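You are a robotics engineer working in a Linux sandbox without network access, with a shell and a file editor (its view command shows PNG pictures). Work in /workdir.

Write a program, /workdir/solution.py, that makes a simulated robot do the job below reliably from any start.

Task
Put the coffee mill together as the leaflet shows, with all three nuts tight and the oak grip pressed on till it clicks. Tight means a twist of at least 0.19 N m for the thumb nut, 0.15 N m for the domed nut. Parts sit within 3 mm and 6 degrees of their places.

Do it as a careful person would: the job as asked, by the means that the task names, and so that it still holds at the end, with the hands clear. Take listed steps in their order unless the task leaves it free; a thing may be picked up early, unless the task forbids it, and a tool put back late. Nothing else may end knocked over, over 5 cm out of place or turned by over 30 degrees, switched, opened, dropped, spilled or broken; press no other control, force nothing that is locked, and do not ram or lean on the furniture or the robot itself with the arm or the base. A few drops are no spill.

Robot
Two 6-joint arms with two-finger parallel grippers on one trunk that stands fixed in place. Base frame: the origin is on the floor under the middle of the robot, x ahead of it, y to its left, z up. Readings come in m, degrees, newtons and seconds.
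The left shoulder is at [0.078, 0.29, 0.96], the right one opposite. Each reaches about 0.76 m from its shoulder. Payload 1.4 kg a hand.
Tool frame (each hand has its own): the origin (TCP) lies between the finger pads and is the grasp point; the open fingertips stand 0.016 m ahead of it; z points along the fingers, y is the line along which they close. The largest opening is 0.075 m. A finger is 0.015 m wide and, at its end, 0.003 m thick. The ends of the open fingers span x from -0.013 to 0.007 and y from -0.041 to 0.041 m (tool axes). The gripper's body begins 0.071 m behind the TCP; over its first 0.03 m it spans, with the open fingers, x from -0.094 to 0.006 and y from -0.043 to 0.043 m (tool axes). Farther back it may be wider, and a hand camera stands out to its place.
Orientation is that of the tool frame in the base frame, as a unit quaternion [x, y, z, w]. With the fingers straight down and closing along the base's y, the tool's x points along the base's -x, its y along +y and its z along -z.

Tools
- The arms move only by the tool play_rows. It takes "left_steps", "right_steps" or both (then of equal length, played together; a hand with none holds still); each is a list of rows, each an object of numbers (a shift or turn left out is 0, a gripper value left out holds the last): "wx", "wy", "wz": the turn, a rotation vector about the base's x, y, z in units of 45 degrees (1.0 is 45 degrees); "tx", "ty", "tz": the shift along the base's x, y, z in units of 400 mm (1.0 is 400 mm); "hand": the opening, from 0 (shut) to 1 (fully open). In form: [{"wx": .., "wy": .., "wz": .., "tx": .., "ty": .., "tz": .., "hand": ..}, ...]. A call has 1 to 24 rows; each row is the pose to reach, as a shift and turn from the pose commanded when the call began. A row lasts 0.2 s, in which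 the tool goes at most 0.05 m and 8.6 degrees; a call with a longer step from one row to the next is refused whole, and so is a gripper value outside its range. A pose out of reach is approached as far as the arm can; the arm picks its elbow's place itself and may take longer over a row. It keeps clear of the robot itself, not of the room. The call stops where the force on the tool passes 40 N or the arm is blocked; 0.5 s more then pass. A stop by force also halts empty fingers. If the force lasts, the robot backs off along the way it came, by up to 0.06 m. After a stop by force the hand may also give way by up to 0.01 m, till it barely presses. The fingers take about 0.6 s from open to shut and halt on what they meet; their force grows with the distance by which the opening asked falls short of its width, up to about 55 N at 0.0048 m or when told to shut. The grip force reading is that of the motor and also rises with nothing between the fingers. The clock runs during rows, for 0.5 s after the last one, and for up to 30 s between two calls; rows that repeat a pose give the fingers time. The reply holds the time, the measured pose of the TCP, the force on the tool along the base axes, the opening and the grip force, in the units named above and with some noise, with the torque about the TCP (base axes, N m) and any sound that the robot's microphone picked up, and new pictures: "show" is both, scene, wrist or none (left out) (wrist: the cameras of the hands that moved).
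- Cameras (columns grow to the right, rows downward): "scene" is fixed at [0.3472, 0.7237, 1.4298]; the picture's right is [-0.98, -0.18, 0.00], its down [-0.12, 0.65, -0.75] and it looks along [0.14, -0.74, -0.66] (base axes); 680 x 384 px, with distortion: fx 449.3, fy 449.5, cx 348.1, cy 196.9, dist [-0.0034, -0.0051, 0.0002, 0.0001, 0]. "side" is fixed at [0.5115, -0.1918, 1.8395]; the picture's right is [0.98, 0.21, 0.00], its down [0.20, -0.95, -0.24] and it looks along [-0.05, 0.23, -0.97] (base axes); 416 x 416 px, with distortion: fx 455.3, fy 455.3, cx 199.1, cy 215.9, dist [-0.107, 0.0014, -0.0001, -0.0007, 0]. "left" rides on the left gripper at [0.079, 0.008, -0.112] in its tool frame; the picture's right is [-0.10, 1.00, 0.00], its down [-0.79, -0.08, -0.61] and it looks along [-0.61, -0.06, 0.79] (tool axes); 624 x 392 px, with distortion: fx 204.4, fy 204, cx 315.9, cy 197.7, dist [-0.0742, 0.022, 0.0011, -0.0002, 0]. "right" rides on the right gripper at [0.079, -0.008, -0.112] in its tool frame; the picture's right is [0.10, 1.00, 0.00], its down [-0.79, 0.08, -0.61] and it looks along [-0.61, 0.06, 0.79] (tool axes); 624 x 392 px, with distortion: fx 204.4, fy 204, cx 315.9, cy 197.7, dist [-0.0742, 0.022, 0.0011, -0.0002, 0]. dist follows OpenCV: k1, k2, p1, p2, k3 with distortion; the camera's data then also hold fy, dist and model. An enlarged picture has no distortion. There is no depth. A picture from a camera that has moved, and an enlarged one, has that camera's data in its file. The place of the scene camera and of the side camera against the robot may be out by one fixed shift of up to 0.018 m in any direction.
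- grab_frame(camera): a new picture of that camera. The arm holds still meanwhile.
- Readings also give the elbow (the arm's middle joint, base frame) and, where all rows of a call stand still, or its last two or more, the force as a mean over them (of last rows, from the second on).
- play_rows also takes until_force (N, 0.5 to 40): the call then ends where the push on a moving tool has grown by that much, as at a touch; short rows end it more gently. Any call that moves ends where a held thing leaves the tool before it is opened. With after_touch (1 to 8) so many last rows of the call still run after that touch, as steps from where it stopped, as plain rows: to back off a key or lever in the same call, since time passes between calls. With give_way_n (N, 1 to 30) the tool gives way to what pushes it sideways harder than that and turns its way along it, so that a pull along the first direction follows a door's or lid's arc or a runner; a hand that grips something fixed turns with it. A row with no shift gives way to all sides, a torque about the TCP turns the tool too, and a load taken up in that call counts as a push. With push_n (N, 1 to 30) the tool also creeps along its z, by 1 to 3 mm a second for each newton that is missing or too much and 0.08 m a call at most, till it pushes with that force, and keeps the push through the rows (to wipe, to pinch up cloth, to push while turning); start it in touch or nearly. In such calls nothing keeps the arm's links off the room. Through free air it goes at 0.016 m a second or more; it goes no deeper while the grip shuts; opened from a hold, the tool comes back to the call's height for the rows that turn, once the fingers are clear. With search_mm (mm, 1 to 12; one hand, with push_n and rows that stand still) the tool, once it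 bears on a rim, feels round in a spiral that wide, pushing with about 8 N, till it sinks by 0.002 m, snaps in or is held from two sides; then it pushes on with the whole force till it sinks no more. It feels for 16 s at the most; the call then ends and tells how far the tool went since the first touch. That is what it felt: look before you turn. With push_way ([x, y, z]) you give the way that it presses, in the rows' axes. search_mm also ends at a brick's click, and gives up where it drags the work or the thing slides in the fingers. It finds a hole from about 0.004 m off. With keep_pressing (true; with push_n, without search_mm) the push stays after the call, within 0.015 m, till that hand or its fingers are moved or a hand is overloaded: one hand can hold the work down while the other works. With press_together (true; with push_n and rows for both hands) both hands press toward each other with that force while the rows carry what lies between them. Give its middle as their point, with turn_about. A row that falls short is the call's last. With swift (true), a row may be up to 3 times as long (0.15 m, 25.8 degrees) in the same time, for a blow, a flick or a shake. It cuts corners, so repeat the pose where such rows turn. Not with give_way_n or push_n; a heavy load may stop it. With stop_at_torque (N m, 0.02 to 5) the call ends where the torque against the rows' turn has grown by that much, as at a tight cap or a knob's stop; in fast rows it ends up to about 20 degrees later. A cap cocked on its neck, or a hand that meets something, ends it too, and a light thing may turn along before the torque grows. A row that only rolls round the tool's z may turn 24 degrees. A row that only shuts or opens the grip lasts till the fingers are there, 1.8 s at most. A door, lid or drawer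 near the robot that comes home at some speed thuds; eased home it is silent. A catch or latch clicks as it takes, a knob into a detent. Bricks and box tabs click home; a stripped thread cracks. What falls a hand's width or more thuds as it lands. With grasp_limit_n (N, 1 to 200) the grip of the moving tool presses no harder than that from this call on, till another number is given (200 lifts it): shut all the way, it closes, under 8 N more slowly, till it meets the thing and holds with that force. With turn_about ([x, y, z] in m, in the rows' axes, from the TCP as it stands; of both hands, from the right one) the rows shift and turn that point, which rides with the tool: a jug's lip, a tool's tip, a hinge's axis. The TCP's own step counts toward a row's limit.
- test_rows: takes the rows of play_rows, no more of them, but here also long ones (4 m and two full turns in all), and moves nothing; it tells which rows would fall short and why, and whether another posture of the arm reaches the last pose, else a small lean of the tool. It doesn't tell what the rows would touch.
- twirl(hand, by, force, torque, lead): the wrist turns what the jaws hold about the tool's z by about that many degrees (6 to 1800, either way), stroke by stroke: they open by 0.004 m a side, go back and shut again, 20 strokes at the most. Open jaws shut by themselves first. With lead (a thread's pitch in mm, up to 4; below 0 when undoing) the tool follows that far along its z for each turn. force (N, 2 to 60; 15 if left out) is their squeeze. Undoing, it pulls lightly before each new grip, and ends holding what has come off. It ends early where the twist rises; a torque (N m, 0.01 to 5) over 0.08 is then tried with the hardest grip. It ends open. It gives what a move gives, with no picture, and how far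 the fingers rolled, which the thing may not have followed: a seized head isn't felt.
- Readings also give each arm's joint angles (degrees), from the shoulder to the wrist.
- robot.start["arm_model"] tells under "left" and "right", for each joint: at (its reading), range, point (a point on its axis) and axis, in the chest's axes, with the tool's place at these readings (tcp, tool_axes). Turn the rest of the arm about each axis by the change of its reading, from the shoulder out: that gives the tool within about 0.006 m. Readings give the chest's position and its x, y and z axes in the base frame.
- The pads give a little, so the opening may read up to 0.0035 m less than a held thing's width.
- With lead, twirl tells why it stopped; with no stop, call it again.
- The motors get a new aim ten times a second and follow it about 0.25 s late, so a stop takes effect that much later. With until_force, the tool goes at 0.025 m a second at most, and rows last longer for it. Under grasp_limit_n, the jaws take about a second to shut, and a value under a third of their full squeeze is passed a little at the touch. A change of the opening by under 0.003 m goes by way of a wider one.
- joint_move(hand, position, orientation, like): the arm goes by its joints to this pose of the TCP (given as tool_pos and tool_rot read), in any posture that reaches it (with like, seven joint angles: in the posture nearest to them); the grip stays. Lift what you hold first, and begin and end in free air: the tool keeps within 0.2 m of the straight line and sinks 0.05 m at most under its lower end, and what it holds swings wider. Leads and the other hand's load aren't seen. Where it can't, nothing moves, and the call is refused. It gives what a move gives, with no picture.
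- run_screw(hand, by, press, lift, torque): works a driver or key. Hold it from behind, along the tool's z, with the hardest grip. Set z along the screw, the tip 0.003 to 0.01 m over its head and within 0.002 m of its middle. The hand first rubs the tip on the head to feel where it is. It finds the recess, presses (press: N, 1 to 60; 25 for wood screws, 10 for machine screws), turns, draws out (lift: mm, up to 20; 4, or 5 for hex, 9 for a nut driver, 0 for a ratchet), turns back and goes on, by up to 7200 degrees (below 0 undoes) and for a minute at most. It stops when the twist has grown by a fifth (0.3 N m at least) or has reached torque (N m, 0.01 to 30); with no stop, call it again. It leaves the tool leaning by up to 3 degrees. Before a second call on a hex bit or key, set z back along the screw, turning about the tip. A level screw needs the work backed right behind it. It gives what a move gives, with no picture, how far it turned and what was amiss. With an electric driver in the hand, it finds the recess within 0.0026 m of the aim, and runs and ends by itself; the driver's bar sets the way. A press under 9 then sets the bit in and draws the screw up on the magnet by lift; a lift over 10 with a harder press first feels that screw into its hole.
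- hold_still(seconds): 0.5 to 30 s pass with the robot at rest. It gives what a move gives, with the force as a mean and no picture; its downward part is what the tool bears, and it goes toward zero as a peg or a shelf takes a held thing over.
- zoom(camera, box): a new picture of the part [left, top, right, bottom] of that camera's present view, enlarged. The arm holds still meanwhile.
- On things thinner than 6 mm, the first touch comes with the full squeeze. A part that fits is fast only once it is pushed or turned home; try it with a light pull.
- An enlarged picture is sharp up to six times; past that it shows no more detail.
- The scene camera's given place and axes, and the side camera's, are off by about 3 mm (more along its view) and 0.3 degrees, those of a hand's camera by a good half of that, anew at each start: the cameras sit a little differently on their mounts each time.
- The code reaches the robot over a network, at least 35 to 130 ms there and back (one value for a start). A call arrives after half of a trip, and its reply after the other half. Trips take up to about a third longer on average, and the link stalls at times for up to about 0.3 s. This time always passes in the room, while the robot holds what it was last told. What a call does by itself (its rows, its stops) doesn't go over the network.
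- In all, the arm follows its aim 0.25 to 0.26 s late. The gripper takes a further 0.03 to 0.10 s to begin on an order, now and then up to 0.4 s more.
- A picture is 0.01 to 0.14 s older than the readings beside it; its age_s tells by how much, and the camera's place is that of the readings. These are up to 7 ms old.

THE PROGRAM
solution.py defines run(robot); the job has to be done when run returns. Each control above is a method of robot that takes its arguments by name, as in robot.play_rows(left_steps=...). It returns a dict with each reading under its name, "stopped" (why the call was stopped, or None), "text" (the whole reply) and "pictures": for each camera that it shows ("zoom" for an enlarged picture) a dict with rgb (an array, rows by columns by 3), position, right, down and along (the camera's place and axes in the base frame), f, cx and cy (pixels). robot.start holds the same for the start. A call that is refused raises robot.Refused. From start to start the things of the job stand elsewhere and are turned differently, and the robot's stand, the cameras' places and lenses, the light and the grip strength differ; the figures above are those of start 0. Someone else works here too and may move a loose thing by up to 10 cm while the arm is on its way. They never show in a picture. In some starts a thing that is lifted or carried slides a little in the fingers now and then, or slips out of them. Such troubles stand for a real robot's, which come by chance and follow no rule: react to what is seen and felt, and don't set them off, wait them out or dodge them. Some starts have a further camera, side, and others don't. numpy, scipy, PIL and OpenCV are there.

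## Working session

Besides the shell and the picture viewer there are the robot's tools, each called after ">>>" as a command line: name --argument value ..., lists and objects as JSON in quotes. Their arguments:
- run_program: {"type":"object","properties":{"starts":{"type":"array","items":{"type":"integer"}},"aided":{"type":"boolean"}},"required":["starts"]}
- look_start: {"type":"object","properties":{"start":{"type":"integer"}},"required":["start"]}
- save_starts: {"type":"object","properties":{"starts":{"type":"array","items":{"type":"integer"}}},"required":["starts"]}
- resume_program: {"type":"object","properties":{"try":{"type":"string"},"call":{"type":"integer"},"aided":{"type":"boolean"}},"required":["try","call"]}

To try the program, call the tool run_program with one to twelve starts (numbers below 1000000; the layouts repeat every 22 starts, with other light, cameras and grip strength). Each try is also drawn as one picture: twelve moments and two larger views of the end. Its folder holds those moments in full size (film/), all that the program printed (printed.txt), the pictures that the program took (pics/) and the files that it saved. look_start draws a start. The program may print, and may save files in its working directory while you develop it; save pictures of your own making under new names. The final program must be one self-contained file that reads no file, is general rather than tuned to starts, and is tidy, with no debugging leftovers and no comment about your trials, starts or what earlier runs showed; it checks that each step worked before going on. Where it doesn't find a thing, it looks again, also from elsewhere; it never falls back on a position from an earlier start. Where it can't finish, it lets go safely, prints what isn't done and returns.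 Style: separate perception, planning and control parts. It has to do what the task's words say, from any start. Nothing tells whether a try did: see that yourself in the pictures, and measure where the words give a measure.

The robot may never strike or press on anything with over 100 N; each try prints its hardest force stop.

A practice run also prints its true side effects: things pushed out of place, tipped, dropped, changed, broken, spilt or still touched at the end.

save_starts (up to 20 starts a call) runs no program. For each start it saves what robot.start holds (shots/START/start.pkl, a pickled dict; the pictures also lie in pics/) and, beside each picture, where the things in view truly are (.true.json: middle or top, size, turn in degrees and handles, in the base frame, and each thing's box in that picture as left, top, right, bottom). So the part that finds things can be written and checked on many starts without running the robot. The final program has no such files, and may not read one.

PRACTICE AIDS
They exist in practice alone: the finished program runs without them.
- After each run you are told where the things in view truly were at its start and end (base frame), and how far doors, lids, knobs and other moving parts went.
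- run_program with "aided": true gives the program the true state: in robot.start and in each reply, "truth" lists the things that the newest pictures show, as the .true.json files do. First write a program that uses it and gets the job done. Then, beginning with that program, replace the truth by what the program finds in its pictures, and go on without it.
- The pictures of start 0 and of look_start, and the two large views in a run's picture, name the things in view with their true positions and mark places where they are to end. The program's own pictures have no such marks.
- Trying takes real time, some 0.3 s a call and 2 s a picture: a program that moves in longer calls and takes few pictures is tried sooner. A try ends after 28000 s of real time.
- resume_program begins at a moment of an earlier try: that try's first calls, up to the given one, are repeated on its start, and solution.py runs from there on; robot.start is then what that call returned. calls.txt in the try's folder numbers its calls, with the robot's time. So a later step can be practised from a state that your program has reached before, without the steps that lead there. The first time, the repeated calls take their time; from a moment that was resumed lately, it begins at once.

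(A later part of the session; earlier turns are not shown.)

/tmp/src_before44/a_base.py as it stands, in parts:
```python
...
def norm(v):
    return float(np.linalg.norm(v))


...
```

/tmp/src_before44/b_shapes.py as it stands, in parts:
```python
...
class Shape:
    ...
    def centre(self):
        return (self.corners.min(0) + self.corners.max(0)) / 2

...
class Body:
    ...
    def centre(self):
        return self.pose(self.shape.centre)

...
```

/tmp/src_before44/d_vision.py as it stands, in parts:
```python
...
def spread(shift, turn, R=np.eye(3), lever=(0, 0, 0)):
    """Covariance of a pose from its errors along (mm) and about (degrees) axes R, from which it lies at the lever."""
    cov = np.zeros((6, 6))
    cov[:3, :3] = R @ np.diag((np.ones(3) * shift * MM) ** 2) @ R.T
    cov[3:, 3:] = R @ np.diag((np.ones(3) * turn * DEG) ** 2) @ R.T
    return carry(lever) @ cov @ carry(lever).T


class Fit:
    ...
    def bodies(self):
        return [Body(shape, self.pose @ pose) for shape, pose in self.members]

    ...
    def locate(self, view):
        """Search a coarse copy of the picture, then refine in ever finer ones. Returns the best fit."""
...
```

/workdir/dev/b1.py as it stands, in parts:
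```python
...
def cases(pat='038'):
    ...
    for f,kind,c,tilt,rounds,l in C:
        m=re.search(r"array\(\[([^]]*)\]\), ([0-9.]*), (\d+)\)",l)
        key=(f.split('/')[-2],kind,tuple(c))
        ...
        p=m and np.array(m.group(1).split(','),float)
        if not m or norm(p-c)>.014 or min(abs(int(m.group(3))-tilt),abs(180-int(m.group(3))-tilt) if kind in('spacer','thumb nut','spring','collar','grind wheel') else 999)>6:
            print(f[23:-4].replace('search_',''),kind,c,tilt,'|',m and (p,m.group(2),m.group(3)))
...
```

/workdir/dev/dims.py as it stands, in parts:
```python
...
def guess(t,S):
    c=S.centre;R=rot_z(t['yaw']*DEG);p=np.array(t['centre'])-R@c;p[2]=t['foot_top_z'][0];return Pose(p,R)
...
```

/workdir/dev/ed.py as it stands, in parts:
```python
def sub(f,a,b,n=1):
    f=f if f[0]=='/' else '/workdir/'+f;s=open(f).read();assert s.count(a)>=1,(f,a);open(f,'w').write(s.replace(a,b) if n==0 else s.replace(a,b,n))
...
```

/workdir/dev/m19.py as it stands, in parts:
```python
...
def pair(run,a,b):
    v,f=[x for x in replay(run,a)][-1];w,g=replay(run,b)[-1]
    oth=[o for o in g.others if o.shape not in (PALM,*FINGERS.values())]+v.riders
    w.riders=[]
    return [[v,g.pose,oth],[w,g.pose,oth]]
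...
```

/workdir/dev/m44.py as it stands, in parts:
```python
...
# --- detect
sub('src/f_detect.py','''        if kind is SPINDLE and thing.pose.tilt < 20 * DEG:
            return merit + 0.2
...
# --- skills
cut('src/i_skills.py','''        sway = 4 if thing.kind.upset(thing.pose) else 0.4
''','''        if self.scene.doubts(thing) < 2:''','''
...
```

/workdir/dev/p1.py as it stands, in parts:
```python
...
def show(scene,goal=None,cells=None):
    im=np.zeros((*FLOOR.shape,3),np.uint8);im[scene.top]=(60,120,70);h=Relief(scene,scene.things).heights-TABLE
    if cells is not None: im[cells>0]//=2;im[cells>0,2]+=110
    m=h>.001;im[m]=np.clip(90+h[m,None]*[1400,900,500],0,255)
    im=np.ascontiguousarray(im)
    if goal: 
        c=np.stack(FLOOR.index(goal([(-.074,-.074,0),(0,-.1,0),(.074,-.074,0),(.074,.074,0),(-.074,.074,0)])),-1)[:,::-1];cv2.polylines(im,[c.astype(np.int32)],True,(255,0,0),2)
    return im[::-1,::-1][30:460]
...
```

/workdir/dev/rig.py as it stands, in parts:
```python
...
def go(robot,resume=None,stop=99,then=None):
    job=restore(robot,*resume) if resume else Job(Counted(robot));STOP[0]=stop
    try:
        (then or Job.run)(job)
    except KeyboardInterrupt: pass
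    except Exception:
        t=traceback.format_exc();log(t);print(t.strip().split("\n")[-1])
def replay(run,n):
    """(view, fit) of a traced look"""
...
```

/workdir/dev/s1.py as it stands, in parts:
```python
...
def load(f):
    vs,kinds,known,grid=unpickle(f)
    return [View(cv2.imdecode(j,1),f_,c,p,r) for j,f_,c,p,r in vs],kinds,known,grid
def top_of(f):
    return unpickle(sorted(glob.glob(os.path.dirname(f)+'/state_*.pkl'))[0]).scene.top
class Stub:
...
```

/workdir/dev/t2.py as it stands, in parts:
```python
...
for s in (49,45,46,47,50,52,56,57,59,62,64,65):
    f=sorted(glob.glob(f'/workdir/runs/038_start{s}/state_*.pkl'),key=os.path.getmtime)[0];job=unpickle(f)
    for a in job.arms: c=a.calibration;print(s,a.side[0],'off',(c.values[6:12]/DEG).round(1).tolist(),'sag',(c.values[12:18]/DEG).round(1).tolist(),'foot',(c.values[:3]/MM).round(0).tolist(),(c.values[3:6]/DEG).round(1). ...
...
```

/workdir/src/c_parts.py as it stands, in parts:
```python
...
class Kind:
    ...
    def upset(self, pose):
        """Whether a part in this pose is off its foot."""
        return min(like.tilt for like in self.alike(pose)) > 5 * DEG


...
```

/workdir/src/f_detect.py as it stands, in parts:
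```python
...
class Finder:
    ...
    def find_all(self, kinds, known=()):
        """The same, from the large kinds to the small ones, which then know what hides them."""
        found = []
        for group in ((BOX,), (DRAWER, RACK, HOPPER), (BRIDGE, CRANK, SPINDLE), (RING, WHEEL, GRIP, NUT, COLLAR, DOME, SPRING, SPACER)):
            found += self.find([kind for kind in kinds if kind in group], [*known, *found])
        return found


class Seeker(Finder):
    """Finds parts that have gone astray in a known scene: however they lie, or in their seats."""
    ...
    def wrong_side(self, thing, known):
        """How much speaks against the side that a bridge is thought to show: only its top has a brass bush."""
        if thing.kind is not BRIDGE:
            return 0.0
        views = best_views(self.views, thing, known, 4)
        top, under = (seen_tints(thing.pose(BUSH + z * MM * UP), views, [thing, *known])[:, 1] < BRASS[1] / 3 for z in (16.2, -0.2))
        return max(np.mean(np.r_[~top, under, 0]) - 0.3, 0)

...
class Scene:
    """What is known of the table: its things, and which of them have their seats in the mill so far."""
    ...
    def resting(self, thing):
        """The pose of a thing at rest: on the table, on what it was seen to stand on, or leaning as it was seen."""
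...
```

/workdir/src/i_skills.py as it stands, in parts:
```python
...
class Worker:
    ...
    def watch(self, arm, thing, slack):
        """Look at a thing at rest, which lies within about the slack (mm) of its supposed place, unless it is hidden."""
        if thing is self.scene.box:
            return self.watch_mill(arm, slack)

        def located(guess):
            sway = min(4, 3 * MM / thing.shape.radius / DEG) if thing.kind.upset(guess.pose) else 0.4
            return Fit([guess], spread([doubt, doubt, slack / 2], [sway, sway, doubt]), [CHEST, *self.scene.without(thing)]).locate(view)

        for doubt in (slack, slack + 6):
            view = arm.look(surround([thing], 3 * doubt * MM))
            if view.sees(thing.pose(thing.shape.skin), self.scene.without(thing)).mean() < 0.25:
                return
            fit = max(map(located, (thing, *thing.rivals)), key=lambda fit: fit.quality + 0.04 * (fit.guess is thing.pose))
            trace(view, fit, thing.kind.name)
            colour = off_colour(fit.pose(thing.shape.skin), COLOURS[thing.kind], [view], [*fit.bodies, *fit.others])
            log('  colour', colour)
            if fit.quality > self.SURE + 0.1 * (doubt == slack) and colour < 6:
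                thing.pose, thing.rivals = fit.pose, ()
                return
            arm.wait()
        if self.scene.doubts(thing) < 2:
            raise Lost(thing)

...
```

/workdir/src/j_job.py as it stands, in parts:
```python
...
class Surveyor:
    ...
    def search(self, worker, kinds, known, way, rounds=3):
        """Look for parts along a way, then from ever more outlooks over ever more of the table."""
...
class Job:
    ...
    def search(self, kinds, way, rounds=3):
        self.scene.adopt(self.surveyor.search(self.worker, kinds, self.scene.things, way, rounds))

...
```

```bash
cd /workdir; cat > dev/b2.py <<'E'
"""the present seeker on the drop test's searches: b2.py part parts"""
from b1 import *
builtins.log=lambda *a:None
C=cases();seen=set();U=[]
for c in C:
    key=(c[0].split('/')[-2],c[1],tuple(c[2]))
    if key not in seen and os.path.exists(c[0]): seen.add(key);U.append(c)
k,n=map(int,sys.argv[1:3]);T0=time.time();done=0
def good(p,t,c,tilt,kind): return norm(p-c)<.014 and min(abs(t-tilt),abs(180-t-tilt) if kind in('spacer','thumb nut','spring','collar','grind wheel') else 999)<15
for f,kind,c,tilt,rounds,l in U[k::n]:
    m=re.search(r"array\(\[([^]]*)\]\), ([0-9.]*), (\d+)\)",l);was=bool(m) and good(np.array(m.group(1).split(','),float),int(m.group(3)),c,tilt,kind)
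    if not m or (was and done%3): done+=was;continue
    done+=was
    views,kinds,known,grid=load(f);F=Seeker(views,grid,Stub(top_of(f)));found=F.find_all(kinds,known)
    t=found and found[0];now=bool(t) and good(t.centre,t.pose.tilt/DEG,c,tilt,kind)
    print(f[23:-4].replace('search_',''),kind,'was',int(was),m.group(2),'now',int(now),'' if now else (c.tolist(),tilt),t and (t.centre.round(2).tolist() if not now else '',round(float(t.merit),2),round(t.pose.tilt/DEG),[(round(float(r.merit),2),round(r.pose.tilt/DEG)) for r in t.rivals]),flush=True)
E
(timeout 560 dev/py b2.py 0 2 > /tmp/a.txt 2>&1 &  timeout 560 dev/py b2.py 1 2 > /tmp/b.txt 2>&1; wait); sort /tmp/a.txt /tmp/b.txt | tr -d "'" | cut -c1-170
```

```text
45/123 spacer was 1 0.64 now 1  (, 0.62, 88, [])
45/485 spring was 1 0.83 now 1  (, 0.84, 11, [(0.73, 83)])
45/545 oak grip was 0 0.63 now 0 ([0.484, 0.227, 0.759], 162) ([0.48, 0.23, 0.77], 0.64, 1, [(0.6, 171)])
45/640 hopper was 1 0.84 now 1  (, 0.81, 0, [])
45/76 ring burr was 1 0.77 now 1  (, 0.78, 1, [])
46/1064 thumb nut was 0 0.81 now 0 ([0.438, -0.114, 0.746], 0) ([0.37, -0.23, 0.74], 0.82, 1, [])
46/120 spacer was 0 0.7 now 0 ([0.353, 0.017, 0.755], 114) ([0.35, 0.02, 0.75], 0.73, 99, [])
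46/78 bridge was 1 0.78 now 1  (, 0.77, 1, [])
46/927 oak grip was 1 0.84 now 1  (, 0.83, 3, [(0.76, 179)])
46/972 hopper was 1 0.88 now 1  (, 0.88, 179, [])
46/998 hopper was 0 0.5 now 1  (, 0.84, 71, [])
47/1022 spacer was 1 0.87 now 1  (, 0.85, 89, [])
47/1043 crank was 1 0.67 now 1  (, 0.64, 1, [])
47/261 oak grip was 1 0.81 now 1  (, 0.8, 0, [(0.73, 175)])
47/350 thumb nut was 0 0.67 now 0 ([0.586, 0.294, 0.746], 0) ([0.38, 0.23, 0.83], 0.64, 19, [])
47/379 spindle was 1 0.55 now 1  (, 0.62, 95, [])
47/411 spindle was 0 0.71 now 1  (, 0.69, 94, [])
47/581 crank was 0 0.56 now 1  (, 0.5, 2, [])
47/685 crank was 0 0.71 now 1  (, 0.64, 1, [])
47/756 domed nut was 1 0.63 now 1  (, 0.62, 4, [])
49/286 thumb nut was 0 0.76 now 0 ([0.489, -0.047, 0.746], 0) ([0.45, -0.01, 0.74], 0.77, 6, [])
49/333 spindle was 1 0.74 now 1  (, 0.76, 94, [])
49/357 spindle was 1 0.75 now 1  (, 0.76, 94, [])
49/488 domed nut was 0 0.72 now 0 ([0.292, 0.091, 0.752], 90) ([0.29, 0.09, 0.75], 0.73, 7, [(0.69, 95), (0.67, 90), (0.67, 20), (0.64, 170), (0.59, 125)])
49/517 domed nut was 0 0.65 now 0 ([0.294, 0.09, 0.752], 90) ([0.29, 0.09, 0.75], 0.71, 4, [(0.67, 91), (0.64, 93), (0.64, 151), (0.59, 176)])
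49/652 drawer was 0 0.44 now 0 ([0.502, 0.096, 0.773], 12) ([0.49, 0.09, 0.76], 0.39, 2, [(0.38, 179)])
49/877 collar was 1 0.87 now 1  (, 0.86, 1, [])
49/915 ring burr was 1 0.8 now 1  (, 0.81, 2, [])
50/235 thumb nut was 0 0.8 now 0 ([0.335, 0.017, 0.746], 0) ([0.27, 0.04, 0.74], 0.8, 5, [])
50/423 crank was 0 0.79 now 1  (, 0.58, 1, [])
50/636 grind wheel was 1 0.76 now 1  (, 0.67, 2, [])
50/681 drawer was 1 0.82 now 1  (, 0.83, 5, [])
50/952 spring was 1 0.86 now 1  (, 0.86, 7, [(0.8, 98), (0.75, 91)])
52/1085 drawer was 1 0.77 now 0 ([0.333, 0.098, 0.774], 0) ([0.33, 0.1, 0.77], 0.67, 179, [(0.63, 2)])
52/44 crank was 0 0.69 now 1  (, 0.71, 1, [])
52/949 grind wheel was 0 0.86 now 0 ([0.677, -0.057, 0.746], 0) ([0.34, 0.09, 0.76], 0.77, 52, [])
56/86 thumb nut was 0 0.8 now 0 ([0.525, -0.108, 0.746], 0) ([0.45, 0.02, 0.74], 0.8, 2, [])
57/110 spindle was 1 0.37 now 1  (, 0.36, 93, [])
57/452 collar was 1 0.82 now 1  (, 0.82, 2, [])
57/500 ring burr was 1 0.74 now 1  (, 0.75, 1, [])
57/546 spacer was 0 0.65 now 0 ([0.709, 0.091, 0.761], 0) ([0.47, 0.04, 0.74], 0.59, 85, [])
57/979 thumb nut was 0 0.77 now 0 ([0.574, 0.136, 0.746], 0) ([0.34, 0.02, 0.83], 0.77, 4, [])
59/146 crank was 0 0.69 now 1  (, 0.69, 1, [])
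59/22 drawer was 1 0.88 now 1  (, 0.89, 1, [])
59/336 grind wheel was 1 0.77 now 1  (, 0.76, 0, [])
59/382 drawer was 1 0.88 now 1  (, 0.88, 1, [])
59/652 spring was 1 0.95 now 1  (, 0.94, 2, [(0.85, 88), (0.81, 88)])
59/798 oak grip was 1 0.69 now 1  (, 0.67, 2, [(0.65, 175), (0.58, 33)])
62/112 domed nut was 1 0.7 now 1  (, 0.72, 2, [])
62/160 grind wheel was 0 0.61 now 0 ([0.405, -0.005, 0.898], 1) ([0.44, -0.01, 0.75], 0.61, 1, [])
62/211 drawer was 0 0.68 now 0 ([0.403, 0.42, 0.763], 0) ([0.4, 0.36, 0.77], 0.55, 157, [(0.5, 24)])
64/148 drawer was 0 0.79 now 0 ([0.268, 0.302, 0.763], 0) ([0.29, 0.28, 0.76], 0.77, 1, [])
65/1072 domed nut was 0 0.64 now 0 ([0.705, -0.416, 0.751], 0) ([0.87, 0.2, 0.75], 0.54, 97, [(0.5, 85)])
65/1102 grind wheel was 1 0.63 now 1  (, 0.62, 1, [])
65/128 collar was 0 0.57 now 0 ([0.392, -0.108, 0.785], 0) ([0.84, -0.36, 0.76], 0.54, 77, [])
65/424 bridge was 0 0.4 now 1  (, 0.41, 172, [(0.36, 118), (0.34, 121)])
65/537 bridge was 0 0.48 now 1  (, 0.72, 161, [])
65/565 bridge was 0 0.34 now 1  (, 0.46, 169, [(0.41, 117), (0.32, 117)])
65/714 spring was 0 0.75 now 0 ([0.374, -0.217, 0.749], 90) ([0.37, -0.22, 0.75], 0.74, 3, [(0.68, 92)])
65/739 spring was 1 0.72 now 1  (, 0.71, 91, [(0.69, 2), (0.68, 88)])
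65/80 drawer was 1 0.76 now 1  (, 0.78, 1, [])
65/886 oak grip was 1 0.82 now 1  (, 0.83, 0, [(0.71, 177), (0.7, 29)])
```

```bash
cd /workdir; cat > dev/m45.py <<'E'
from ed import *
sub('src/f_detect.py','''        """How much speaks against the side that a bridge is thought to show: only its top has a brass bush."""
        if thing.kind is not BRIDGE:
            return 0.0
''','''        """How much speaks against the side that a thing is thought to show.

        The drawer hardly ever falls over, and only the top of the bridge has a brass bush."""
        if thing.kind is not BRIDGE:
            return 0.4 * (thing.kind is DRAWER and thing.pose.tilt > 45 * DEG)
''')
E
cd dev; python m45.py; cd ..; cat > dev/b3.py <<'E'
from s1 import *
builtins.log=lambda *a:None
for f in sys.argv[1:]:
    s,n=f.split('/');n=int(n);p=f'/workdir/runs/038_start{s}/search_{n}.pkl'
    views,kinds,known,grid=load(p);t=Seeker(views,grid,Stub(top_of(p))).find_all(kinds,known)[0]
    sc=Scene.__new__(Scene);sc.things=known
    for o in (t,*t.rivals): o.pose=sc.resting(o)
    for k in range(n+1,n+7):
        for v,fit in replay(f'038_start{s}',k)[:1]:
            if fit.bodies[0].shape is not t.shape: continue
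            out=[]
            for o in (t,*t.rivals):
                sway=4 if t.kind.upset(o.pose) else .4
                F=Fit([o],spread([4,4,2],[sway,sway,4]),fit.others).locate(v);out.append((round(o.pose.tilt/DEG),round(F.quality,2),round(F.shown)))
            print(f,k,t.kind.name,out)
E
dev/py b3.py 49/488 65/714 45/545 65/739 45/485 46/927 50/952 59/652 59/798 65/886 47/261
```

```text
49/488 492 domed nut [(0, 0.38, 64), (90, 0.44, 59), (90, 0.35, 58), (20, 0.51, 64), (170, 0.46, 42), (125, 0.51, 39)]
49/488 493 domed nut [(0, 0.46, 64), (90, 0.5, 58), (90, 0.45, 55), (20, 0.55, 65), (170, 0.5, 37), (125, 0.49, 40)]
65/714 717 spring [(0, 0.48, 29), (90, 0.6, 12)]
65/714 719 spring [(0, 0.5, 26), (90, 0.56, 11)]
46/927 930 oak grip [(0, 0.69, 78), (179, 0.37, 72)]
46/927 932 oak grip [(0, 0.67, 78), (179, 0.35, 73)]
50/952 954 spring [(0, 0.54, 22), (98, 0.52, 24), (90, 0.46, 37)]
50/952 956 spring [(0, 0.54, 21), (98, 0.53, 24), (90, 0.5, 38)]
59/652 654 spring [(0, 0.71, 38), (90, 0.73, 15), (90, 0.61, 39)]
59/652 656 spring [(0, 0.61, 40), (90, 0.68, 15), (90, 0.64, 41)]
59/798 801 oak grip [(0, 0.47, 68), (175, 0.3, 63), (33, 0.28, 76)]
59/798 802 oak grip [(0, 0.54, 68), (175, 0.35, 65), (33, 0.33, 76)]
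59/798 804 oak grip [(0, 0.44, 56), (175, 0.35, 42), (33, 0.29, 59)]
65/886 888 oak grip [(0, 0.76, 81), (177, 0.46, 75), (29, 0.4, 75)]
65/886 890 oak grip [(0, 0.75, 77), (177, 0.42, 75), (29, 0.34, 74)]
47/261 263 oak grip [(0, 0.72, 79), (175, 0.44, 74)]
47/261 265 oak grip [(0, 0.71, 78), (175, 0.42, 76)]
```

```bash
cd /workdir; cat > dev/m46.py <<'E'
from ed import *
sub('src/i_skills.py','''            fit = max(map(located, (thing, *thing.rivals)), key=lambda fit: fit.quality + 0.04 * (fit.guess is thing.pose))
''','''            fit, _ = max(((located(guess), guess.merit) for guess in (thing, *thing.rivals)), key=lambda pair: pair[0].quality + pair[1])
''')
E
cd dev; python m46.py; cd ..; python dev/build.py; cat > solution.py <<'E'
import sys; sys.path[:0]=['/workdir/dev','/workdir/src']
from rig import *
LIMIT[:]=[8,95*60]
def run(robot): go(robot,None)
E
sed -n 52,82p src/i_skills.py; df -h /workdir | tail -1
```

```text
3178 lines; longest 150 ; unused: ['numpy']
        side = self.side_view(arm, thing)
        if side is None or fit.quality < self.SURE:
            return fit
        ray = unit(fit.pose(thing.shape.centre) - near.pose.p)
        doubt = spread(0.5, 1.5) + block_diag(np.outer(ray, ray) * (3 * MM) ** 2, np.zeros((3, 3)))
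        both = Fit([Body(thing.shape, fit.pose)], doubt, fit.others).slide(side).refine([near, side], 3, 3)
        trace(side, both, 'both')
        return both if both.quality > self.SURE else fit

    def watch(self, arm, thing, slack):
        """Look at a thing at rest, which lies within about the slack (mm) of its supposed place, unless it is hidden."""
        if thing is self.scene.box:
            return self.watch_mill(arm, slack)

        def located(guess):
            sway = min(4, 3 * MM / thing.shape.radius / DEG) if thing.kind.upset(guess.pose) else 0.4
            return Fit([guess], spread([doubt, doubt, slack / 2], [sway, sway, doubt]), [CHEST, *self.scene.without(thing)]).locate(view)

        for doubt in (slack, slack + 6):
            view = arm.look(surround([thing], 3 * doubt * MM))
            if view.sees(thing.pose(thing.shape.skin), self.scene.without(thing)).mean() < 0.25:
                return
            fit, _ = max(((located(guess), guess.merit) for guess in (thing, *thing.rivals)), key=lambda pair: pair[0].quality + pair[1])
            trace(view, fit, thing.kind.name)
            colour = off_colour(fit.pose(thing.shape.skin), COLOURS[thing.kind], [view], [*fit.bodies, *fit.others])
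            log('  colour', colour)
            if fit.quality > self.SURE + 0.1 * (doubt == slack) and colour < 6:
                thing.pose, thing.rivals = fit.pose, ()
                return
            arm.wait()
        if self.scene.doubts(thing) < 2:
/dev/vda        252G   18G   64G  22% /
```

>>> run_program --starts '[154,158,159,161,162,163,164,165,168,170,171,173]'

```text
start 154: the program ran to its end; ended at 1737 s after 1189 calls; force stops 0; side effects: mill dome is still touched; picture: runs/041_start154/film.png
truly, at the start (base frame, m): mill box middle [0.532, 0.122, 0.816], turned -94.0 degrees; grounds drawer middle [0.43, 0.301, 0.763], turned -89.0 degrees; ring burr middle [0.348, 0.128, 0.75], turned 162.0 degrees; burr spindle middle [0.637, -0.083, 0.82], turned -84.0 degrees; copper hopper middle [0.642, 0.331, 0.76], turned -80.0 degrees; iron bridge middle [0.546, -0.095, 0.748], turned -93.0 degrees; coil spring middle [0.411, -0.045, 0.748], turned 158.0 degrees; grind wheel middle [0.656, 0.038, 0.746], turned 3.0 degrees; nylon collar middle [0.5, -0.194, 0.745], turned -66.0 degrees; iron crank middle [0.406, 0.14, 0.757], turned -91.0 degrees; long brass spacer middle [0.565, 0.007, 0.761], turned -93.0 degrees; long brass spacer middle [0.445, -0.212, 0.761], turned -110.0 degrees; domed nut middle [0.448, -0.108, 0.751], turned 55.0 degrees; oak grip middle [0.678, 0.219, 0.758], turned 115.0 degrees; thumb nut middle [0.403, 0.04, 0.746], turned -15.0 degrees; thumb nut middle [0.448, -0.16, 0.746], turned 114.0 degrees
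truly, at the end (base frame, m): mill box middle [0.411, 0.15, 0.816], turned -94.0 degrees; grounds drawer middle [0.392, 0.152, 0.777], turned -94.0 degrees; ring burr middle [0.413, 0.15, 0.828], turned 87.0 degrees; burr spindle middle [0.412, 0.149, 0.89], turned 163.0 degrees; copper hopper middle [0.414, 0.149, 0.848], turned -101.0 degrees; iron bridge middle [0.413, 0.149, 0.878], turned -94.0 degrees; coil spring middle [0.412, 0.149, 0.894], turned 164.0 degrees; grind wheel middle [0.41, 0.149, 0.908], turned 29.0 degrees; nylon collar middle [0.409, 0.148, 0.919], turned -22.0 degrees; iron crank middle [0.39, 0.108, 0.954], turned -112.0 degrees; long brass spacer middle [0.416, 0.203, 0.849], turned -95.0 degrees; long brass spacer middle [0.41, 0.096, 0.849], turned -69.0 degrees; domed nut middle [0.406, 0.147, 0.964], turned -175.0 degrees; oak grip middle [0.373, 0.068, 0.963], turned 85.0 degrees; thumb nut middle [0.416, 0.204, 0.888], turned -12.0 degrees; thumb nut middle [0.41, 0.096, 0.888], turned 140.0 degrees

start 158: the program ran to its end; ended at 2613 s after 1939 calls; force stops 0; side effects: mill dome on the floor; picture: runs/041_start158/film.png
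truly, at the start (base frame, m): mill box middle [0.451, 0.144, 0.816], turned -89.0 degrees; grounds drawer middle [0.352, 0.293, 0.763], turned -87.0 degrees; ring burr middle [0.587, 0.241, 0.75], turned 130.0 degrees; burr spindle middle [0.584, 0.059, 0.82], turned -94.0 degrees; copper hopper middle [0.52, 0.394, 0.76], turned 71.0 degrees; iron bridge middle [0.5, -0.168, 0.748], turned -150.0 degrees; coil spring middle [0.337, -0.068, 0.748], turned -129.0 degrees; grind wheel middle [0.349, 0.017, 0.746], turned 73.0 degrees; nylon collar middle [0.289, -0.09, 0.745], turned -78.0 degrees; iron crank middle [0.51, -0.051, 0.757], turned -106.0 degrees; long brass spacer middle [0.443, 0.024, 0.761], turned 150.0 degrees; long brass spacer middle [0.644, 0.099, 0.761], turned 75.0 degrees; domed nut middle [0.43, -0.065, 0.751], turned -6.0 degrees; oak grip middle [0.628, 0.343, 0.758], turned 112.0 degrees; thumb nut middle [0.763, 0.058, 0.746], turned 154.0 degrees; thumb nut middle [0.658, -0.04, 0.746], turned 150.0 degrees
truly, at the end (base frame, m): mill box middle [0.413, 0.148, 0.816], turned -88.0 degrees; grounds drawer middle [0.394, 0.148, 0.777], turned -88.0 degrees; ring burr middle [0.415, 0.148, 0.828], turned 93.0 degrees; burr spindle middle [0.415, 0.147, 0.874], turned -86.0 degrees; copper hopper middle [0.414, 0.148, 0.848], turned 16.0 degrees; iron bridge middle [0.414, 0.147, 0.878], turned -88.0 degrees; coil spring middle [0.415, 0.147, 0.894], turned -106.0 degrees; grind wheel middle [0.414, 0.146, 0.908], turned 103.0 degrees; nylon collar middle [0.414, 0.146, 0.919], turned -30.0 degrees; iron crank middle [0.417, 0.102, 0.936], turned -86.0 degrees; long brass spacer middle [0.417, 0.094, 0.849], turned 137.0 degrees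; long brass spacer middle [0.414, 0.202, 0.849], turned 119.0 degrees; domed nut middle [0.862, 0.494, 0.012], turned -83.0 degrees; oak grip middle [0.628, 0.343, 0.758], turned 112.0 degrees; thumb nut middle [0.417, 0.094, 0.888], turned 143.0 degrees; thumb nut middle [0.413, 0.202, 0.888], turned 100.0 degrees

start 159: the program ran to its end; ended at 1941 s after 1288 calls; force stops 0; side effects: none; picture: runs/041_start159/film.png
truly, at the start (base frame, m): mill box middle [0.479, 0.268, 0.816], turned 136.0 degrees; grounds drawer middle [0.235, 0.313, 0.763], turned -50.0 degrees; ring burr middle [0.201, 0.135, 0.75], turned -157.0 degrees; burr spindle middle [0.592, 0.158, 0.82], turned -53.0 degrees; copper hopper middle [0.284, 0.488, 0.76], turned -44.0 degrees; iron bridge middle [0.714, -0.045, 0.748], turned 77.0 degrees; coil spring middle [0.463, 0.121, 0.748], turned 150.0 degrees; grind wheel middle [0.32, 0.223, 0.746], turned 99.0 degrees; nylon collar middle [0.745, 0.235, 0.745], turned 51.0 degrees; iron crank middle [0.388, 0.411, 0.757], turned 60.0 degrees; long brass spacer middle [0.706, 0.185, 0.761], turned -137.0 degrees; long brass spacer middle [0.388, 0.004, 0.761], turned 52.0 degrees; domed nut middle [0.526, 0.005, 0.751], turned 176.0 degrees; oak grip middle [0.406, 0.178, 0.758], turned 125.0 degrees; thumb nut middle [0.445, -0.076, 0.746], turned -22.0 degrees; thumb nut middle [0.489, -0.047, 0.746], turned 162.0 degrees
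truly, at the end (base frame, m): mill box middle [0.382, 0.183, 0.816], turned 120.0 degrees; grounds drawer middle [0.399, 0.192, 0.777], turned 120.0 degrees; ring burr middle [0.38, 0.182, 0.828], turned 120.0 degrees; burr spindle middle [0.38, 0.182, 0.874], turned 112.0 degrees; copper hopper middle [0.38, 0.183, 0.848], turned -103.0 degrees; iron bridge middle [0.38, 0.182, 0.878], turned 120.0 degrees; coil spring middle [0.38, 0.182, 0.894], turned -153.0 degrees; grind wheel middle [0.38, 0.182, 0.908], turned 130.0 degrees; nylon collar middle [0.38, 0.182, 0.919], turned 41.0 degrees; iron crank middle [0.359, 0.22, 0.942], turned 119.0 degrees; long brass spacer middle [0.353, 0.228, 0.849], turned 144.0 degrees; long brass spacer middle [0.407, 0.136, 0.849], turned 69.0 degrees; domed nut middle [0.38, 0.183, 0.947], turned -115.0 degrees; oak grip middle [0.338, 0.257, 0.954], turned -129.0 degrees; thumb nut middle [0.408, 0.136, 0.888], turned -34.0 degrees; thumb nut middle [0.353, 0.229, 0.888], turned -179.0 degrees
The mill is put together.

start 161: the program ran to its end; ended at 1724 s after 1162 calls; force stops 2, the hardest at 42 N; side effects: none; picture: runs/041_start161/film.png
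truly, at the start (base frame, m): mill box middle [0.505, -0.213, 0.816], turned -89.0 degrees; grounds drawer middle [0.323, 0.012, 0.763], turned -89.0 degrees; ring burr middle [0.526, -0.043, 0.75], turned -173.0 degrees; burr spindle middle [0.511, -0.35, 0.82], turned -90.0 degrees; copper hopper middle [0.602, 0.11, 0.76], turned -5.0 degrees; iron bridge middle [0.393, -0.382, 0.748], turned -87.0 degrees; coil spring middle [0.243, -0.361, 0.748], turned -124.0 degrees; grind wheel middle [0.323, -0.397, 0.746], turned 138.0 degrees; nylon collar middle [0.311, -0.325, 0.745], turned 101.0 degrees; iron crank middle [0.351, -0.188, 0.757], turned 133.0 degrees; long brass spacer middle [0.231, -0.278, 0.761], turned -75.0 degrees; long brass spacer middle [0.243, -0.456, 0.761], turned -164.0 degrees; domed nut middle [0.515, -0.52, 0.751], turned -163.0 degrees; oak grip middle [0.626, -0.062, 0.758], turned 0.0 degrees; thumb nut middle [0.343, -0.459, 0.746], turned -121.0 degrees; thumb nut middle [0.588, -0.368, 0.746], turned -140.0 degrees
truly, at the end (base frame, m): mill box middle [0.415, -0.174, 0.816], turned -88.0 degrees; grounds drawer middle [0.396, -0.175, 0.777], turned -88.0 degrees; ring burr middle [0.418, -0.173, 0.828], turned -88.0 degrees; burr spindle middle [0.417, -0.175, 0.874], turned 88.0 degrees; copper hopper middle [0.419, -0.174, 0.848], turned -80.0 degrees; iron bridge middle [0.417, -0.174, 0.878], turned 92.0 degrees; coil spring middle [0.417, -0.175, 0.894], turned -32.0 degrees; grind wheel middle [0.416, -0.175, 0.908], turned 166.0 degrees; nylon collar middle [0.416, -0.175, 0.919], turned 152.0 degrees; iron crank middle [0.418, -0.218, 0.941], turned -86.0 degrees; long brass spacer middle [0.42, -0.227, 0.849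], turned -73.0 degrees; long brass spacer middle [0.415, -0.119, 0.849], turned -87.0 degrees; domed nut middle [0.416, -0.176, 0.947], turned -106.0 degrees; oak grip middle [0.421, -0.261, 0.953], turned -4.0 degrees; thumb nut middle [0.416, -0.119, 0.888], turned -115.0 degrees; thumb nut middle [0.419, -0.227, 0.888], turned -133.0 degrees
The mill is put together.

start 162: the program ran to its end; ended at 2272 s after 1537 calls; force stops 1, the hardest at 40 N; side effects: none; picture: runs/041_start162/film.png
truly, at the start (base frame, m): mill box middle [0.507, 0.06, 0.816], turned -90.0 degrees; grounds drawer middle [0.396, 0.28, 0.763], turned -100.0 degrees; ring burr middle [0.475, -0.071, 0.75], turned -79.0 degrees; burr spindle middle [0.569, -0.09, 0.82], turned -90.0 degrees; copper hopper middle [0.561, 0.359, 0.76], turned 31.0 degrees; iron bridge middle [0.338, -0.044, 0.748], turned -127.0 degrees; coil spring middle [0.552, 0.191, 0.748], turned 174.0 degrees; grind wheel middle [0.731, -0.2, 0.746], turned 15.0 degrees; nylon collar middle [0.684, -0.047, 0.745], turned 89.0 degrees; iron crank middle [0.32, 0.086, 0.757], turned -154.0 degrees; long brass spacer middle [0.524, -0.127, 0.761], turned 103.0 degrees; long brass spacer middle [0.277, -0.262, 0.761], turned -68.0 degrees; domed nut middle [0.661, -0.127, 0.751], turned -179.0 degrees; oak grip middle [0.632, -0.017, 0.758], turned -113.0 degrees; thumb nut middle [0.484, -0.193, 0.746], turned -170.0 degrees; thumb nut middle [0.351, -0.2, 0.746], turned -82.0 degrees
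truly, at the end (base frame, m): mill box middle [0.336, 0.054, 0.816], turned -16.0 degrees; grounds drawer middle [0.331, 0.035, 0.777], turned -15.0 degrees; ring burr middle [0.336, 0.055, 0.828], turned -16.0 degrees; burr spindle middle [0.337, 0.055, 0.89], turned -43.0 degrees; copper hopper middle [0.337, 0.055, 0.848], turned -14.0 degrees; iron bridge middle [0.336, 0.055, 0.878], turned -16.0 degrees; coil spring middle [0.337, 0.055, 0.894], turned 95.0 degrees; grind wheel middle [0.338, 0.054, 0.908], turned 43.0 degrees; nylon collar middle [0.339, 0.054, 0.919], turned 118.0 degrees; iron crank middle [0.375, 0.028, 0.955], turned -35.0 degrees; long brass spacer middle [0.388, 0.041, 0.849], turned -179.0 degrees; long brass spacer middle [0.285, 0.07, 0.849], turned -69.0 degrees; domed nut middle [0.341, 0.052, 0.963], turned 91.0 degrees; oak grip middle [0.43, 0.026, 0.758], turned -12.0 degrees; thumb nut middle [0.285, 0.07, 0.888], turned -149.0 degrees; thumb nut middle [0.389, 0.041, 0.888], turned -97.0 degrees

start 163: the program ran to its end; ended at 1560 s after 1082 calls; force stops 0; side effects: none; picture: runs/041_start163/film.png
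truly, at the start (base frame, m): mill box middle [0.51, 0.056, 0.816], turned -86.0 degrees; grounds drawer middle [0.362, 0.229, 0.763], turned -107.0 degrees; ring burr middle [0.644, 0.082, 0.75], turned -155.0 degrees; burr spindle middle [0.592, -0.086, 0.82], turned -77.0 degrees; copper hopper middle [0.56, 0.36, 0.76], turned 144.0 degrees; iron bridge middle [0.325, -0.132, 0.748], turned 48.0 degrees; coil spring middle [0.651, 0.155, 0.748], turned 25.0 degrees; grind wheel middle [0.507, -0.073, 0.746], turned 174.0 degrees; nylon collar middle [0.426, -0.179, 0.745], turned -126.0 degrees; iron crank middle [0.359, 0.11, 0.757], turned 29.0 degrees; long brass spacer middle [0.503, -0.09, 0.773], turned -85.0 degrees; long brass spacer middle [0.412, -0.13, 0.761], turned 169.0 degrees; domed nut middle [0.522, -0.199, 0.751], turned 80.0 degrees; oak grip middle [0.391, 0.04, 0.758], turned 90.0 degrees; thumb nut middle [0.493, 0.195, 0.746], turned -146.0 degrees; thumb nut middle [0.32, 0.033, 0.746], turned -54.0 degrees
truly, at the end (base frame, m): mill box middle [0.395, 0.123, 0.816], turned -147.0 degrees; grounds drawer middle [0.385, 0.138, 0.777], turned -147.0 degrees; ring burr middle [0.396, 0.121, 0.828], turned -147.0 degrees; burr spindle middle [0.396, 0.121, 0.874], turned 50.0 degrees; copper hopper middle [0.396, 0.12, 0.848], turned 119.0 degrees; iron bridge middle [0.396, 0.121, 0.878], turned 33.0 degrees; coil spring middle [0.396, 0.121, 0.894], turned 10.0 degrees; grind wheel middle [0.396, 0.121, 0.908], turned 159.0 degrees; nylon collar middle [0.396, 0.121, 0.919], turned -111.0 degrees; iron crank middle [0.373, 0.085, 0.941], turned -123.0 degrees; long brass spacer middle [0.351, 0.092, 0.849], turned -8.0 degrees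; long brass spacer middle [0.442, 0.15, 0.849], turned -121.0 degrees; domed nut middle [0.395, 0.12, 0.947], turned 168.0 degrees; oak grip middle [0.467, 0.259, 0.758], turned 165.0 degrees; thumb nut middle [0.442, 0.15, 0.888], turned 145.0 degrees; thumb nut middle [0.351, 0.092, 0.888], turned -19.0 degrees

start 164: the program ran to its end; ended at 1658 s after 1081 calls; force stops 0; side effects: none; picture: runs/041_start164/film.png
truly, at the start (base frame, m): mill box middle [0.497, 0.045, 0.816], turned -98.0 degrees; grounds drawer middle [0.362, 0.264, 0.763], turned -83.0 degrees; ring burr middle [0.545, 0.354, 0.75], turned -95.0 degrees; burr spindle middle [0.572, -0.09, 0.82], turned -92.0 degrees; copper hopper middle [0.528, 0.207, 0.76], turned -56.0 degrees; iron bridge middle [0.404, -0.137, 0.748], turned -87.0 degrees; coil spring middle [0.343, -0.003, 0.748], turned 59.0 degrees; grind wheel middle [0.65, -0.157, 0.746], turned 130.0 degrees; nylon collar middle [0.68, -0.252, 0.745], turned -174.0 degrees; iron crank middle [0.35, 0.091, 0.757], turned 136.0 degrees; long brass spacer middle [0.67, -0.202, 0.747], turned 27.0 degrees; long brass spacer middle [0.313, -0.253, 0.761], turned 152.0 degrees; domed nut middle [0.356, -0.152, 0.751], turned 159.0 degrees; oak grip middle [0.656, 0.088, 0.758], turned -33.0 degrees; thumb nut middle [0.325, -0.065, 0.746], turned 102.0 degrees; thumb nut middle [0.654, -0.06, 0.746], turned -53.0 degrees
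truly, at the end (base frame, m): mill box middle [0.373, 0.128, 0.816], turned -143.0 degrees; grounds drawer middle [0.361, 0.142, 0.777], turned -143.0 degrees; ring burr middle [0.374, 0.125, 0.828], turned -142.0 degrees; burr spindle middle [0.374, 0.125, 0.874], turned -56.0 degrees; copper hopper middle [0.374, 0.125, 0.848], turned -48.0 degrees; iron bridge middle [0.374, 0.125, 0.878], turned -143.0 degrees; coil spring middle [0.373, 0.124, 0.894], turned 157.0 degrees; grind wheel middle [0.373, 0.124, 0.908], turned 165.0 degrees; nylon collar middle [0.373, 0.124, 0.919], turned -123.0 degrees; iron crank middle [0.341, 0.097, 0.941], turned -140.0 degrees; long brass spacer middle [0.331, 0.093, 0.849], turned 9.0 degrees; long brass spacer middle [0.417, 0.158, 0.849], turned -171.0 degrees; domed nut middle [0.372, 0.124, 0.947], turned 129.0 degrees; oak grip middle [0.308, 0.069, 0.953], turned -47.0 degrees; thumb nut middle [0.417, 0.159, 0.888], turned 112.0 degrees; thumb nut middle [0.331, 0.093, 0.888], turned -43.0 degrees
The mill is put together.

start 165: the program ran to its end; ended at 1563 s after 1031 calls; force stops 0; side effects: none; picture: runs/041_start165/film.png
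truly, at the start (base frame, m): mill box middle [0.525, 0.034, 0.816], turned 177.0 degrees; grounds drawer middle [0.485, 0.304, 0.763], turned -86.0 degrees; ring burr middle [0.514, 0.171, 0.75], turned -155.0 degrees; burr spindle middle [0.549, -0.096, 0.82], turned -88.0 degrees; copper hopper middle [0.636, 0.257, 0.76], turned 168.0 degrees; iron bridge middle [0.453, -0.142, 0.748], turned 67.0 degrees; coil spring middle [0.631, -0.02, 0.748], turned 0.0 degrees; grind wheel middle [0.638, -0.103, 0.746], turned -88.0 degrees; nylon collar middle [0.337, -0.162, 0.745], turned 34.0 degrees; iron crank middle [0.376, 0.092, 0.757], turned 103.0 degrees; long brass spacer middle [0.548, -0.275, 0.761], turned 155.0 degrees; long brass spacer middle [0.38, -0.272, 0.761], turned -134.0 degrees; domed nut middle [0.377, -0.092, 0.751], turned 102.0 degrees; oak grip middle [0.383, -0.002, 0.758], turned 50.0 degrees; thumb nut middle [0.331, 0.003, 0.746], turned 133.0 degrees; thumb nut middle [0.33, -0.097, 0.746], turned 58.0 degrees
truly, at the end (base frame, m): mill box middle [0.341, 0.06, 0.816], turned 176.0 degrees; grounds drawer middle [0.343, 0.08, 0.777], turned 176.0 degrees; ring burr middle [0.34, 0.058, 0.828], turned 176.0 degrees; burr spindle middle [0.341, 0.058, 0.874], turned -101.0 degrees; copper hopper middle [0.34, 0.058, 0.848], turned 103.0 degrees; iron bridge middle [0.341, 0.058, 0.878], turned -4.0 degrees; coil spring middle [0.341, 0.058, 0.894], turned 8.0 degrees; grind wheel middle [0.341, 0.058, 0.908], turned -52.0 degrees; nylon collar middle [0.341, 0.057, 0.919], turned 80.0 degrees; iron crank middle [0.299, 0.06, 0.942], turned 176.0 degrees; long brass spacer middle [0.394, 0.055, 0.849], turned 180.0 degrees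; long brass spacer middle [0.287, 0.062, 0.849], turned -48.0 degrees; domed nut middle [0.34, 0.057, 0.947], turned 49.0 degrees; oak grip middle [0.256, 0.063, 0.954], turned 61.0 degrees; thumb nut middle [0.395, 0.055, 0.888], turned 119.0 degrees; thumb nut middle [0.287, 0.062, 0.888], turned 105.0 degrees
The mill is put together.

start 168: the program ran to its end; ended at 2239 s after 1474 calls; force stops 0; side effects: none; picture: runs/041_start168/film.png
truly, at the start (base frame, m): mill box middle [0.507, 0.06, 0.816], turned -90.0 degrees; grounds drawer middle [0.347, 0.234, 0.763], turned -88.0 degrees; ring burr middle [0.526, 0.255, 0.75], turned -134.0 degrees; burr spindle middle [0.558, -0.118, 0.82], turned -93.0 degrees; copper hopper middle [0.631, 0.296, 0.76], turned -4.0 degrees; iron bridge middle [0.434, -0.25, 0.748], turned -172.0 degrees; coil spring middle [0.489, -0.109, 0.748], turned 48.0 degrees; grind wheel middle [0.381, -0.096, 0.746], turned 39.0 degrees; nylon collar middle [0.667, -0.163, 0.745], turned 119.0 degrees; iron crank middle [0.378, 0.087, 0.757], turned 94.0 degrees; long brass spacer middle [0.676, 0.016, 0.761], turned -96.0 degrees; long brass spacer middle [0.346, -0.153, 0.761], turned -92.0 degrees; domed nut middle [0.305, 0.102, 0.751], turned -116.0 degrees; oak grip middle [0.693, 0.214, 0.758], turned -69.0 degrees; thumb nut middle [0.277, -0.109, 0.746], turned 158.0 degrees; thumb nut middle [0.524, -0.046, 0.746], turned -118.0 degrees
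truly, at the end (base frame, m): mill box middle [0.396, 0.179, 0.816], turned -150.0 degrees; grounds drawer middle [0.386, 0.195, 0.777], turned -150.0 degrees; ring burr middle [0.397, 0.177, 0.828], turned -150.0 degrees; burr spindle middle [0.397, 0.178, 0.874], turned -37.0 degrees; copper hopper middle [0.397, 0.176, 0.848], turned -49.0 degrees; iron bridge middle [0.398, 0.178, 0.878], turned -150.0 degrees; coil spring middle [0.397, 0.178, 0.894], turned 87.0 degrees; grind wheel middle [0.397, 0.178, 0.908], turned 65.0 degrees; nylon collar middle [0.397, 0.178, 0.919], turned 116.0 degrees; iron crank middle [0.36, 0.199, 0.942], turned 150.0 degrees; long brass spacer middle [0.35, 0.15, 0.849], turned -101.0 degrees; long brass spacer middle [0.444, 0.203, 0.849], turned -34.0 degrees; domed nut middle [0.397, 0.179, 0.947], turned -138.0 degrees; oak grip middle [0.693, 0.214, 0.758], turned -69.0 degrees; thumb nut middle [0.444, 0.204, 0.888], turned 177.0 degrees; thumb nut middle [0.35, 0.15, 0.888], turned -112.0 degrees

start 170: the program ran to its end; ended at 1849 s after 1220 calls; force stops 0; side effects: mill dome is still touched; picture: runs/041_start170/film.png
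truly, at the start (base frame, m): mill box middle [0.572, 0.102, 0.816], turned 52.0 degrees; grounds drawer middle [0.362, 0.272, 0.763], turned -96.0 degrees; ring burr middle [0.515, 0.249, 0.75], turned -95.0 degrees; burr spindle middle [0.548, -0.109, 0.82], turned -79.0 degrees; copper hopper middle [0.541, 0.337, 0.76], turned 176.0 degrees; iron bridge middle [0.445, -0.132, 0.748], turned -70.0 degrees; coil spring middle [0.335, 0.163, 0.748], turned -150.0 degrees; grind wheel middle [0.686, -0.047, 0.746], turned -146.0 degrees; nylon collar middle [0.432, 0.149, 0.745], turned 164.0 degrees; iron crank middle [0.358, 0.002, 0.757], turned -56.0 degrees; long brass spacer middle [0.43, -0.265, 0.761], turned 7.0 degrees; long brass spacer middle [0.294, -0.04, 0.761], turned -166.0 degrees; domed nut middle [0.321, -0.18, 0.751], turned 141.0 degrees; oak grip middle [0.654, 0.318, 0.758], turned -86.0 degrees; thumb nut middle [0.643, -0.162, 0.746], turned -99.0 degrees; thumb nut middle [0.377, -0.206, 0.746], turned -114.0 degrees
truly, at the end (base frame, m): mill box middle [0.382, 0.06, 0.816], turned 7.0 degrees; grounds drawer middle [0.383, 0.041, 0.777], turned 7.0 degrees; ring burr middle [0.382, 0.062, 0.828], turned -173.0 degrees; burr spindle middle [0.38, 0.062, 0.891], turned 148.0 degrees; copper hopper middle [0.382, 0.061, 0.848], turned 138.0 degrees; iron bridge middle [0.381, 0.061, 0.878], turned -173.0 degrees; coil spring middle [0.38, 0.062, 0.894], turned 20.0 degrees; grind wheel middle [0.378, 0.063, 0.908], turned -90.0 degrees; nylon collar middle [0.377, 0.063, 0.919], turned 81.0 degrees; iron crank middle [0.335, 0.082, 0.953], turned 156.0 degrees; long brass spacer middle [0.328, 0.056, 0.849], turned 74.0 degrees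; long brass spacer middle [0.435, 0.068, 0.849], turned -54.0 degrees; domed nut middle [0.373, 0.065, 0.963], turned -43.0 degrees; oak grip middle [0.501, 0.048, 0.753], turned -13.0 degrees; thumb nut middle [0.435, 0.069, 0.888], turned -117.0 degrees; thumb nut middle [0.328, 0.056, 0.888], turned -93.0 degrees

start 171: the program ran to its end; ended at 1828 s after 1180 calls; force stops 0; side effects: none; picture: runs/041_start171/film.png
truly, at the start (base frame, m): mill box middle [0.458, 0.122, 0.816], turned -47.0 degrees; grounds drawer middle [0.246, 0.214, 0.763], turned -62.0 degrees; ring burr middle [0.399, 0.33, 0.75], turned -96.0 degrees; burr spindle middle [0.631, 0.058, 0.82], turned -23.0 degrees; copper hopper middle [0.311, 0.438, 0.76], turned -100.0 degrees; iron bridge middle [0.579, -0.059, 0.748], turned 13.0 degrees; coil spring middle [0.62, 0.204, 0.748], turned -73.0 degrees; grind wheel middle [0.399, -0.115, 0.746], turned -9.0 degrees; nylon collar middle [0.537, -0.21, 0.745], turned -31.0 degrees; iron crank middle [0.339, 0.02, 0.757], turned 135.0 degrees; long brass spacer middle [0.333, -0.091, 0.761], turned -170.0 degrees; long brass spacer middle [0.68, -0.115, 0.761], turned 109.0 degrees; domed nut middle [0.527, -0.156, 0.751], turned -149.0 degrees; oak grip middle [0.378, 0.253, 0.758], turned -134.0 degrees; thumb nut middle [0.501, -0.026, 0.746], turned 92.0 degrees; thumb nut middle [0.516, 0.24, 0.746], turned 17.0 degrees
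truly, at the end (base frame, m): mill box middle [0.337, 0.053, 0.816], turned -18.0 degrees; grounds drawer middle [0.332, 0.035, 0.777], turned -18.0 degrees; ring burr middle [0.338, 0.055, 0.828], turned 163.0 degrees; burr spindle middle [0.338, 0.055, 0.874], turned 155.0 degrees; copper hopper middle [0.338, 0.055, 0.848], turned -179.0 degrees; iron bridge middle [0.337, 0.055, 0.878], turned -18.0 degrees; coil spring middle [0.338, 0.055, 0.894], turned -107.0 degrees; grind wheel middle [0.338, 0.055, 0.908], turned 18.0 degrees; nylon collar middle [0.338, 0.055, 0.919], turned 18.0 degrees; iron crank middle [0.378, 0.042, 0.942], turned -17.0 degrees; long brass spacer middle [0.286, 0.071, 0.849], turned -158.0 degrees; long brass spacer middle [0.389, 0.039, 0.849], turned 151.0 degrees; domed nut middle [0.338, 0.055, 0.947], turned -22.0 degrees; oak grip middle [0.419, 0.029, 0.954], turned -169.0 degrees; thumb nut middle [0.389, 0.038, 0.888], turned 107.0 degrees; thumb nut middle [0.286, 0.071, 0.888], turned -59.0 degrees
The mill is put together.

start 173: the program ran to its end; ended at 1585 s after 1070 calls; force stops 0; side effects: none; picture: runs/041_start173/film.png
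truly, at the start (base frame, m): mill box middle [0.439, 0.154, 0.816], turned -46.0 degrees; grounds drawer middle [0.253, 0.237, 0.763], turned -37.0 degrees; ring burr middle [0.526, 0.285, 0.75], turned 115.0 degrees; burr spindle middle [0.568, 0.08, 0.82], turned -29.0 degrees; copper hopper middle [0.408, 0.357, 0.76], turned 33.0 degrees; iron bridge middle [0.567, -0.018, 0.748], turned -43.0 degrees; coil spring middle [0.475, -0.06, 0.748], turned 30.0 degrees; grind wheel middle [0.64, -0.117, 0.746], turned -148.0 degrees; nylon collar middle [0.6, 0.222, 0.745], turned 144.0 degrees; iron crank middle [0.301, 0.067, 0.757], turned 124.0 degrees; long brass spacer middle [0.407, -0.065, 0.761], turned -161.0 degrees; long brass spacer middle [0.702, 0.049, 0.761], turned -63.0 degrees; domed nut middle [0.27, 0.003, 0.751], turned -20.0 degrees; oak grip middle [0.233, 0.046, 0.758], turned 166.0 degrees; thumb nut middle [0.487, -0.009, 0.746], turned 64.0 degrees; thumb nut middle [0.48, 0.047, 0.746], turned 51.0 degrees
truly, at the end (base frame, m): mill box middle [0.358, 0.179, 0.816], turned -151.0 degrees; grounds drawer middle [0.349, 0.195, 0.777], turned -151.0 degrees; ring burr middle [0.36, 0.178, 0.828], turned -151.0 degrees; burr spindle middle [0.358, 0.177, 0.89], turned -40.0 degrees; copper hopper middle [0.36, 0.177, 0.848], turned 16.0 degrees; iron bridge middle [0.359, 0.178, 0.878], turned 29.0 degrees; coil spring middle [0.358, 0.177, 0.894], turned 55.0 degrees; grind wheel middle [0.358, 0.176, 0.908], turned -106.0 degrees; nylon collar middle [0.357, 0.175, 0.919], turned 76.0 degrees; iron crank middle [0.333, 0.137, 0.954], turned -123.0 degrees; long brass spacer middle [0.407, 0.203, 0.849], turned 125.0 degrees;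 long brass spacer middle [0.311, 0.151, 0.849], turned 12.0 degrees; domed nut middle [0.356, 0.172, 0.963], turned -35.0 degrees; oak grip middle [0.284, 0.133, 0.758], turned -135.0 degrees; thumb nut middle [0.312, 0.151, 0.888], turned 38.0 degrees; thumb nut middle [0.407, 0.203, 0.888], turned 29.0 degrees
```

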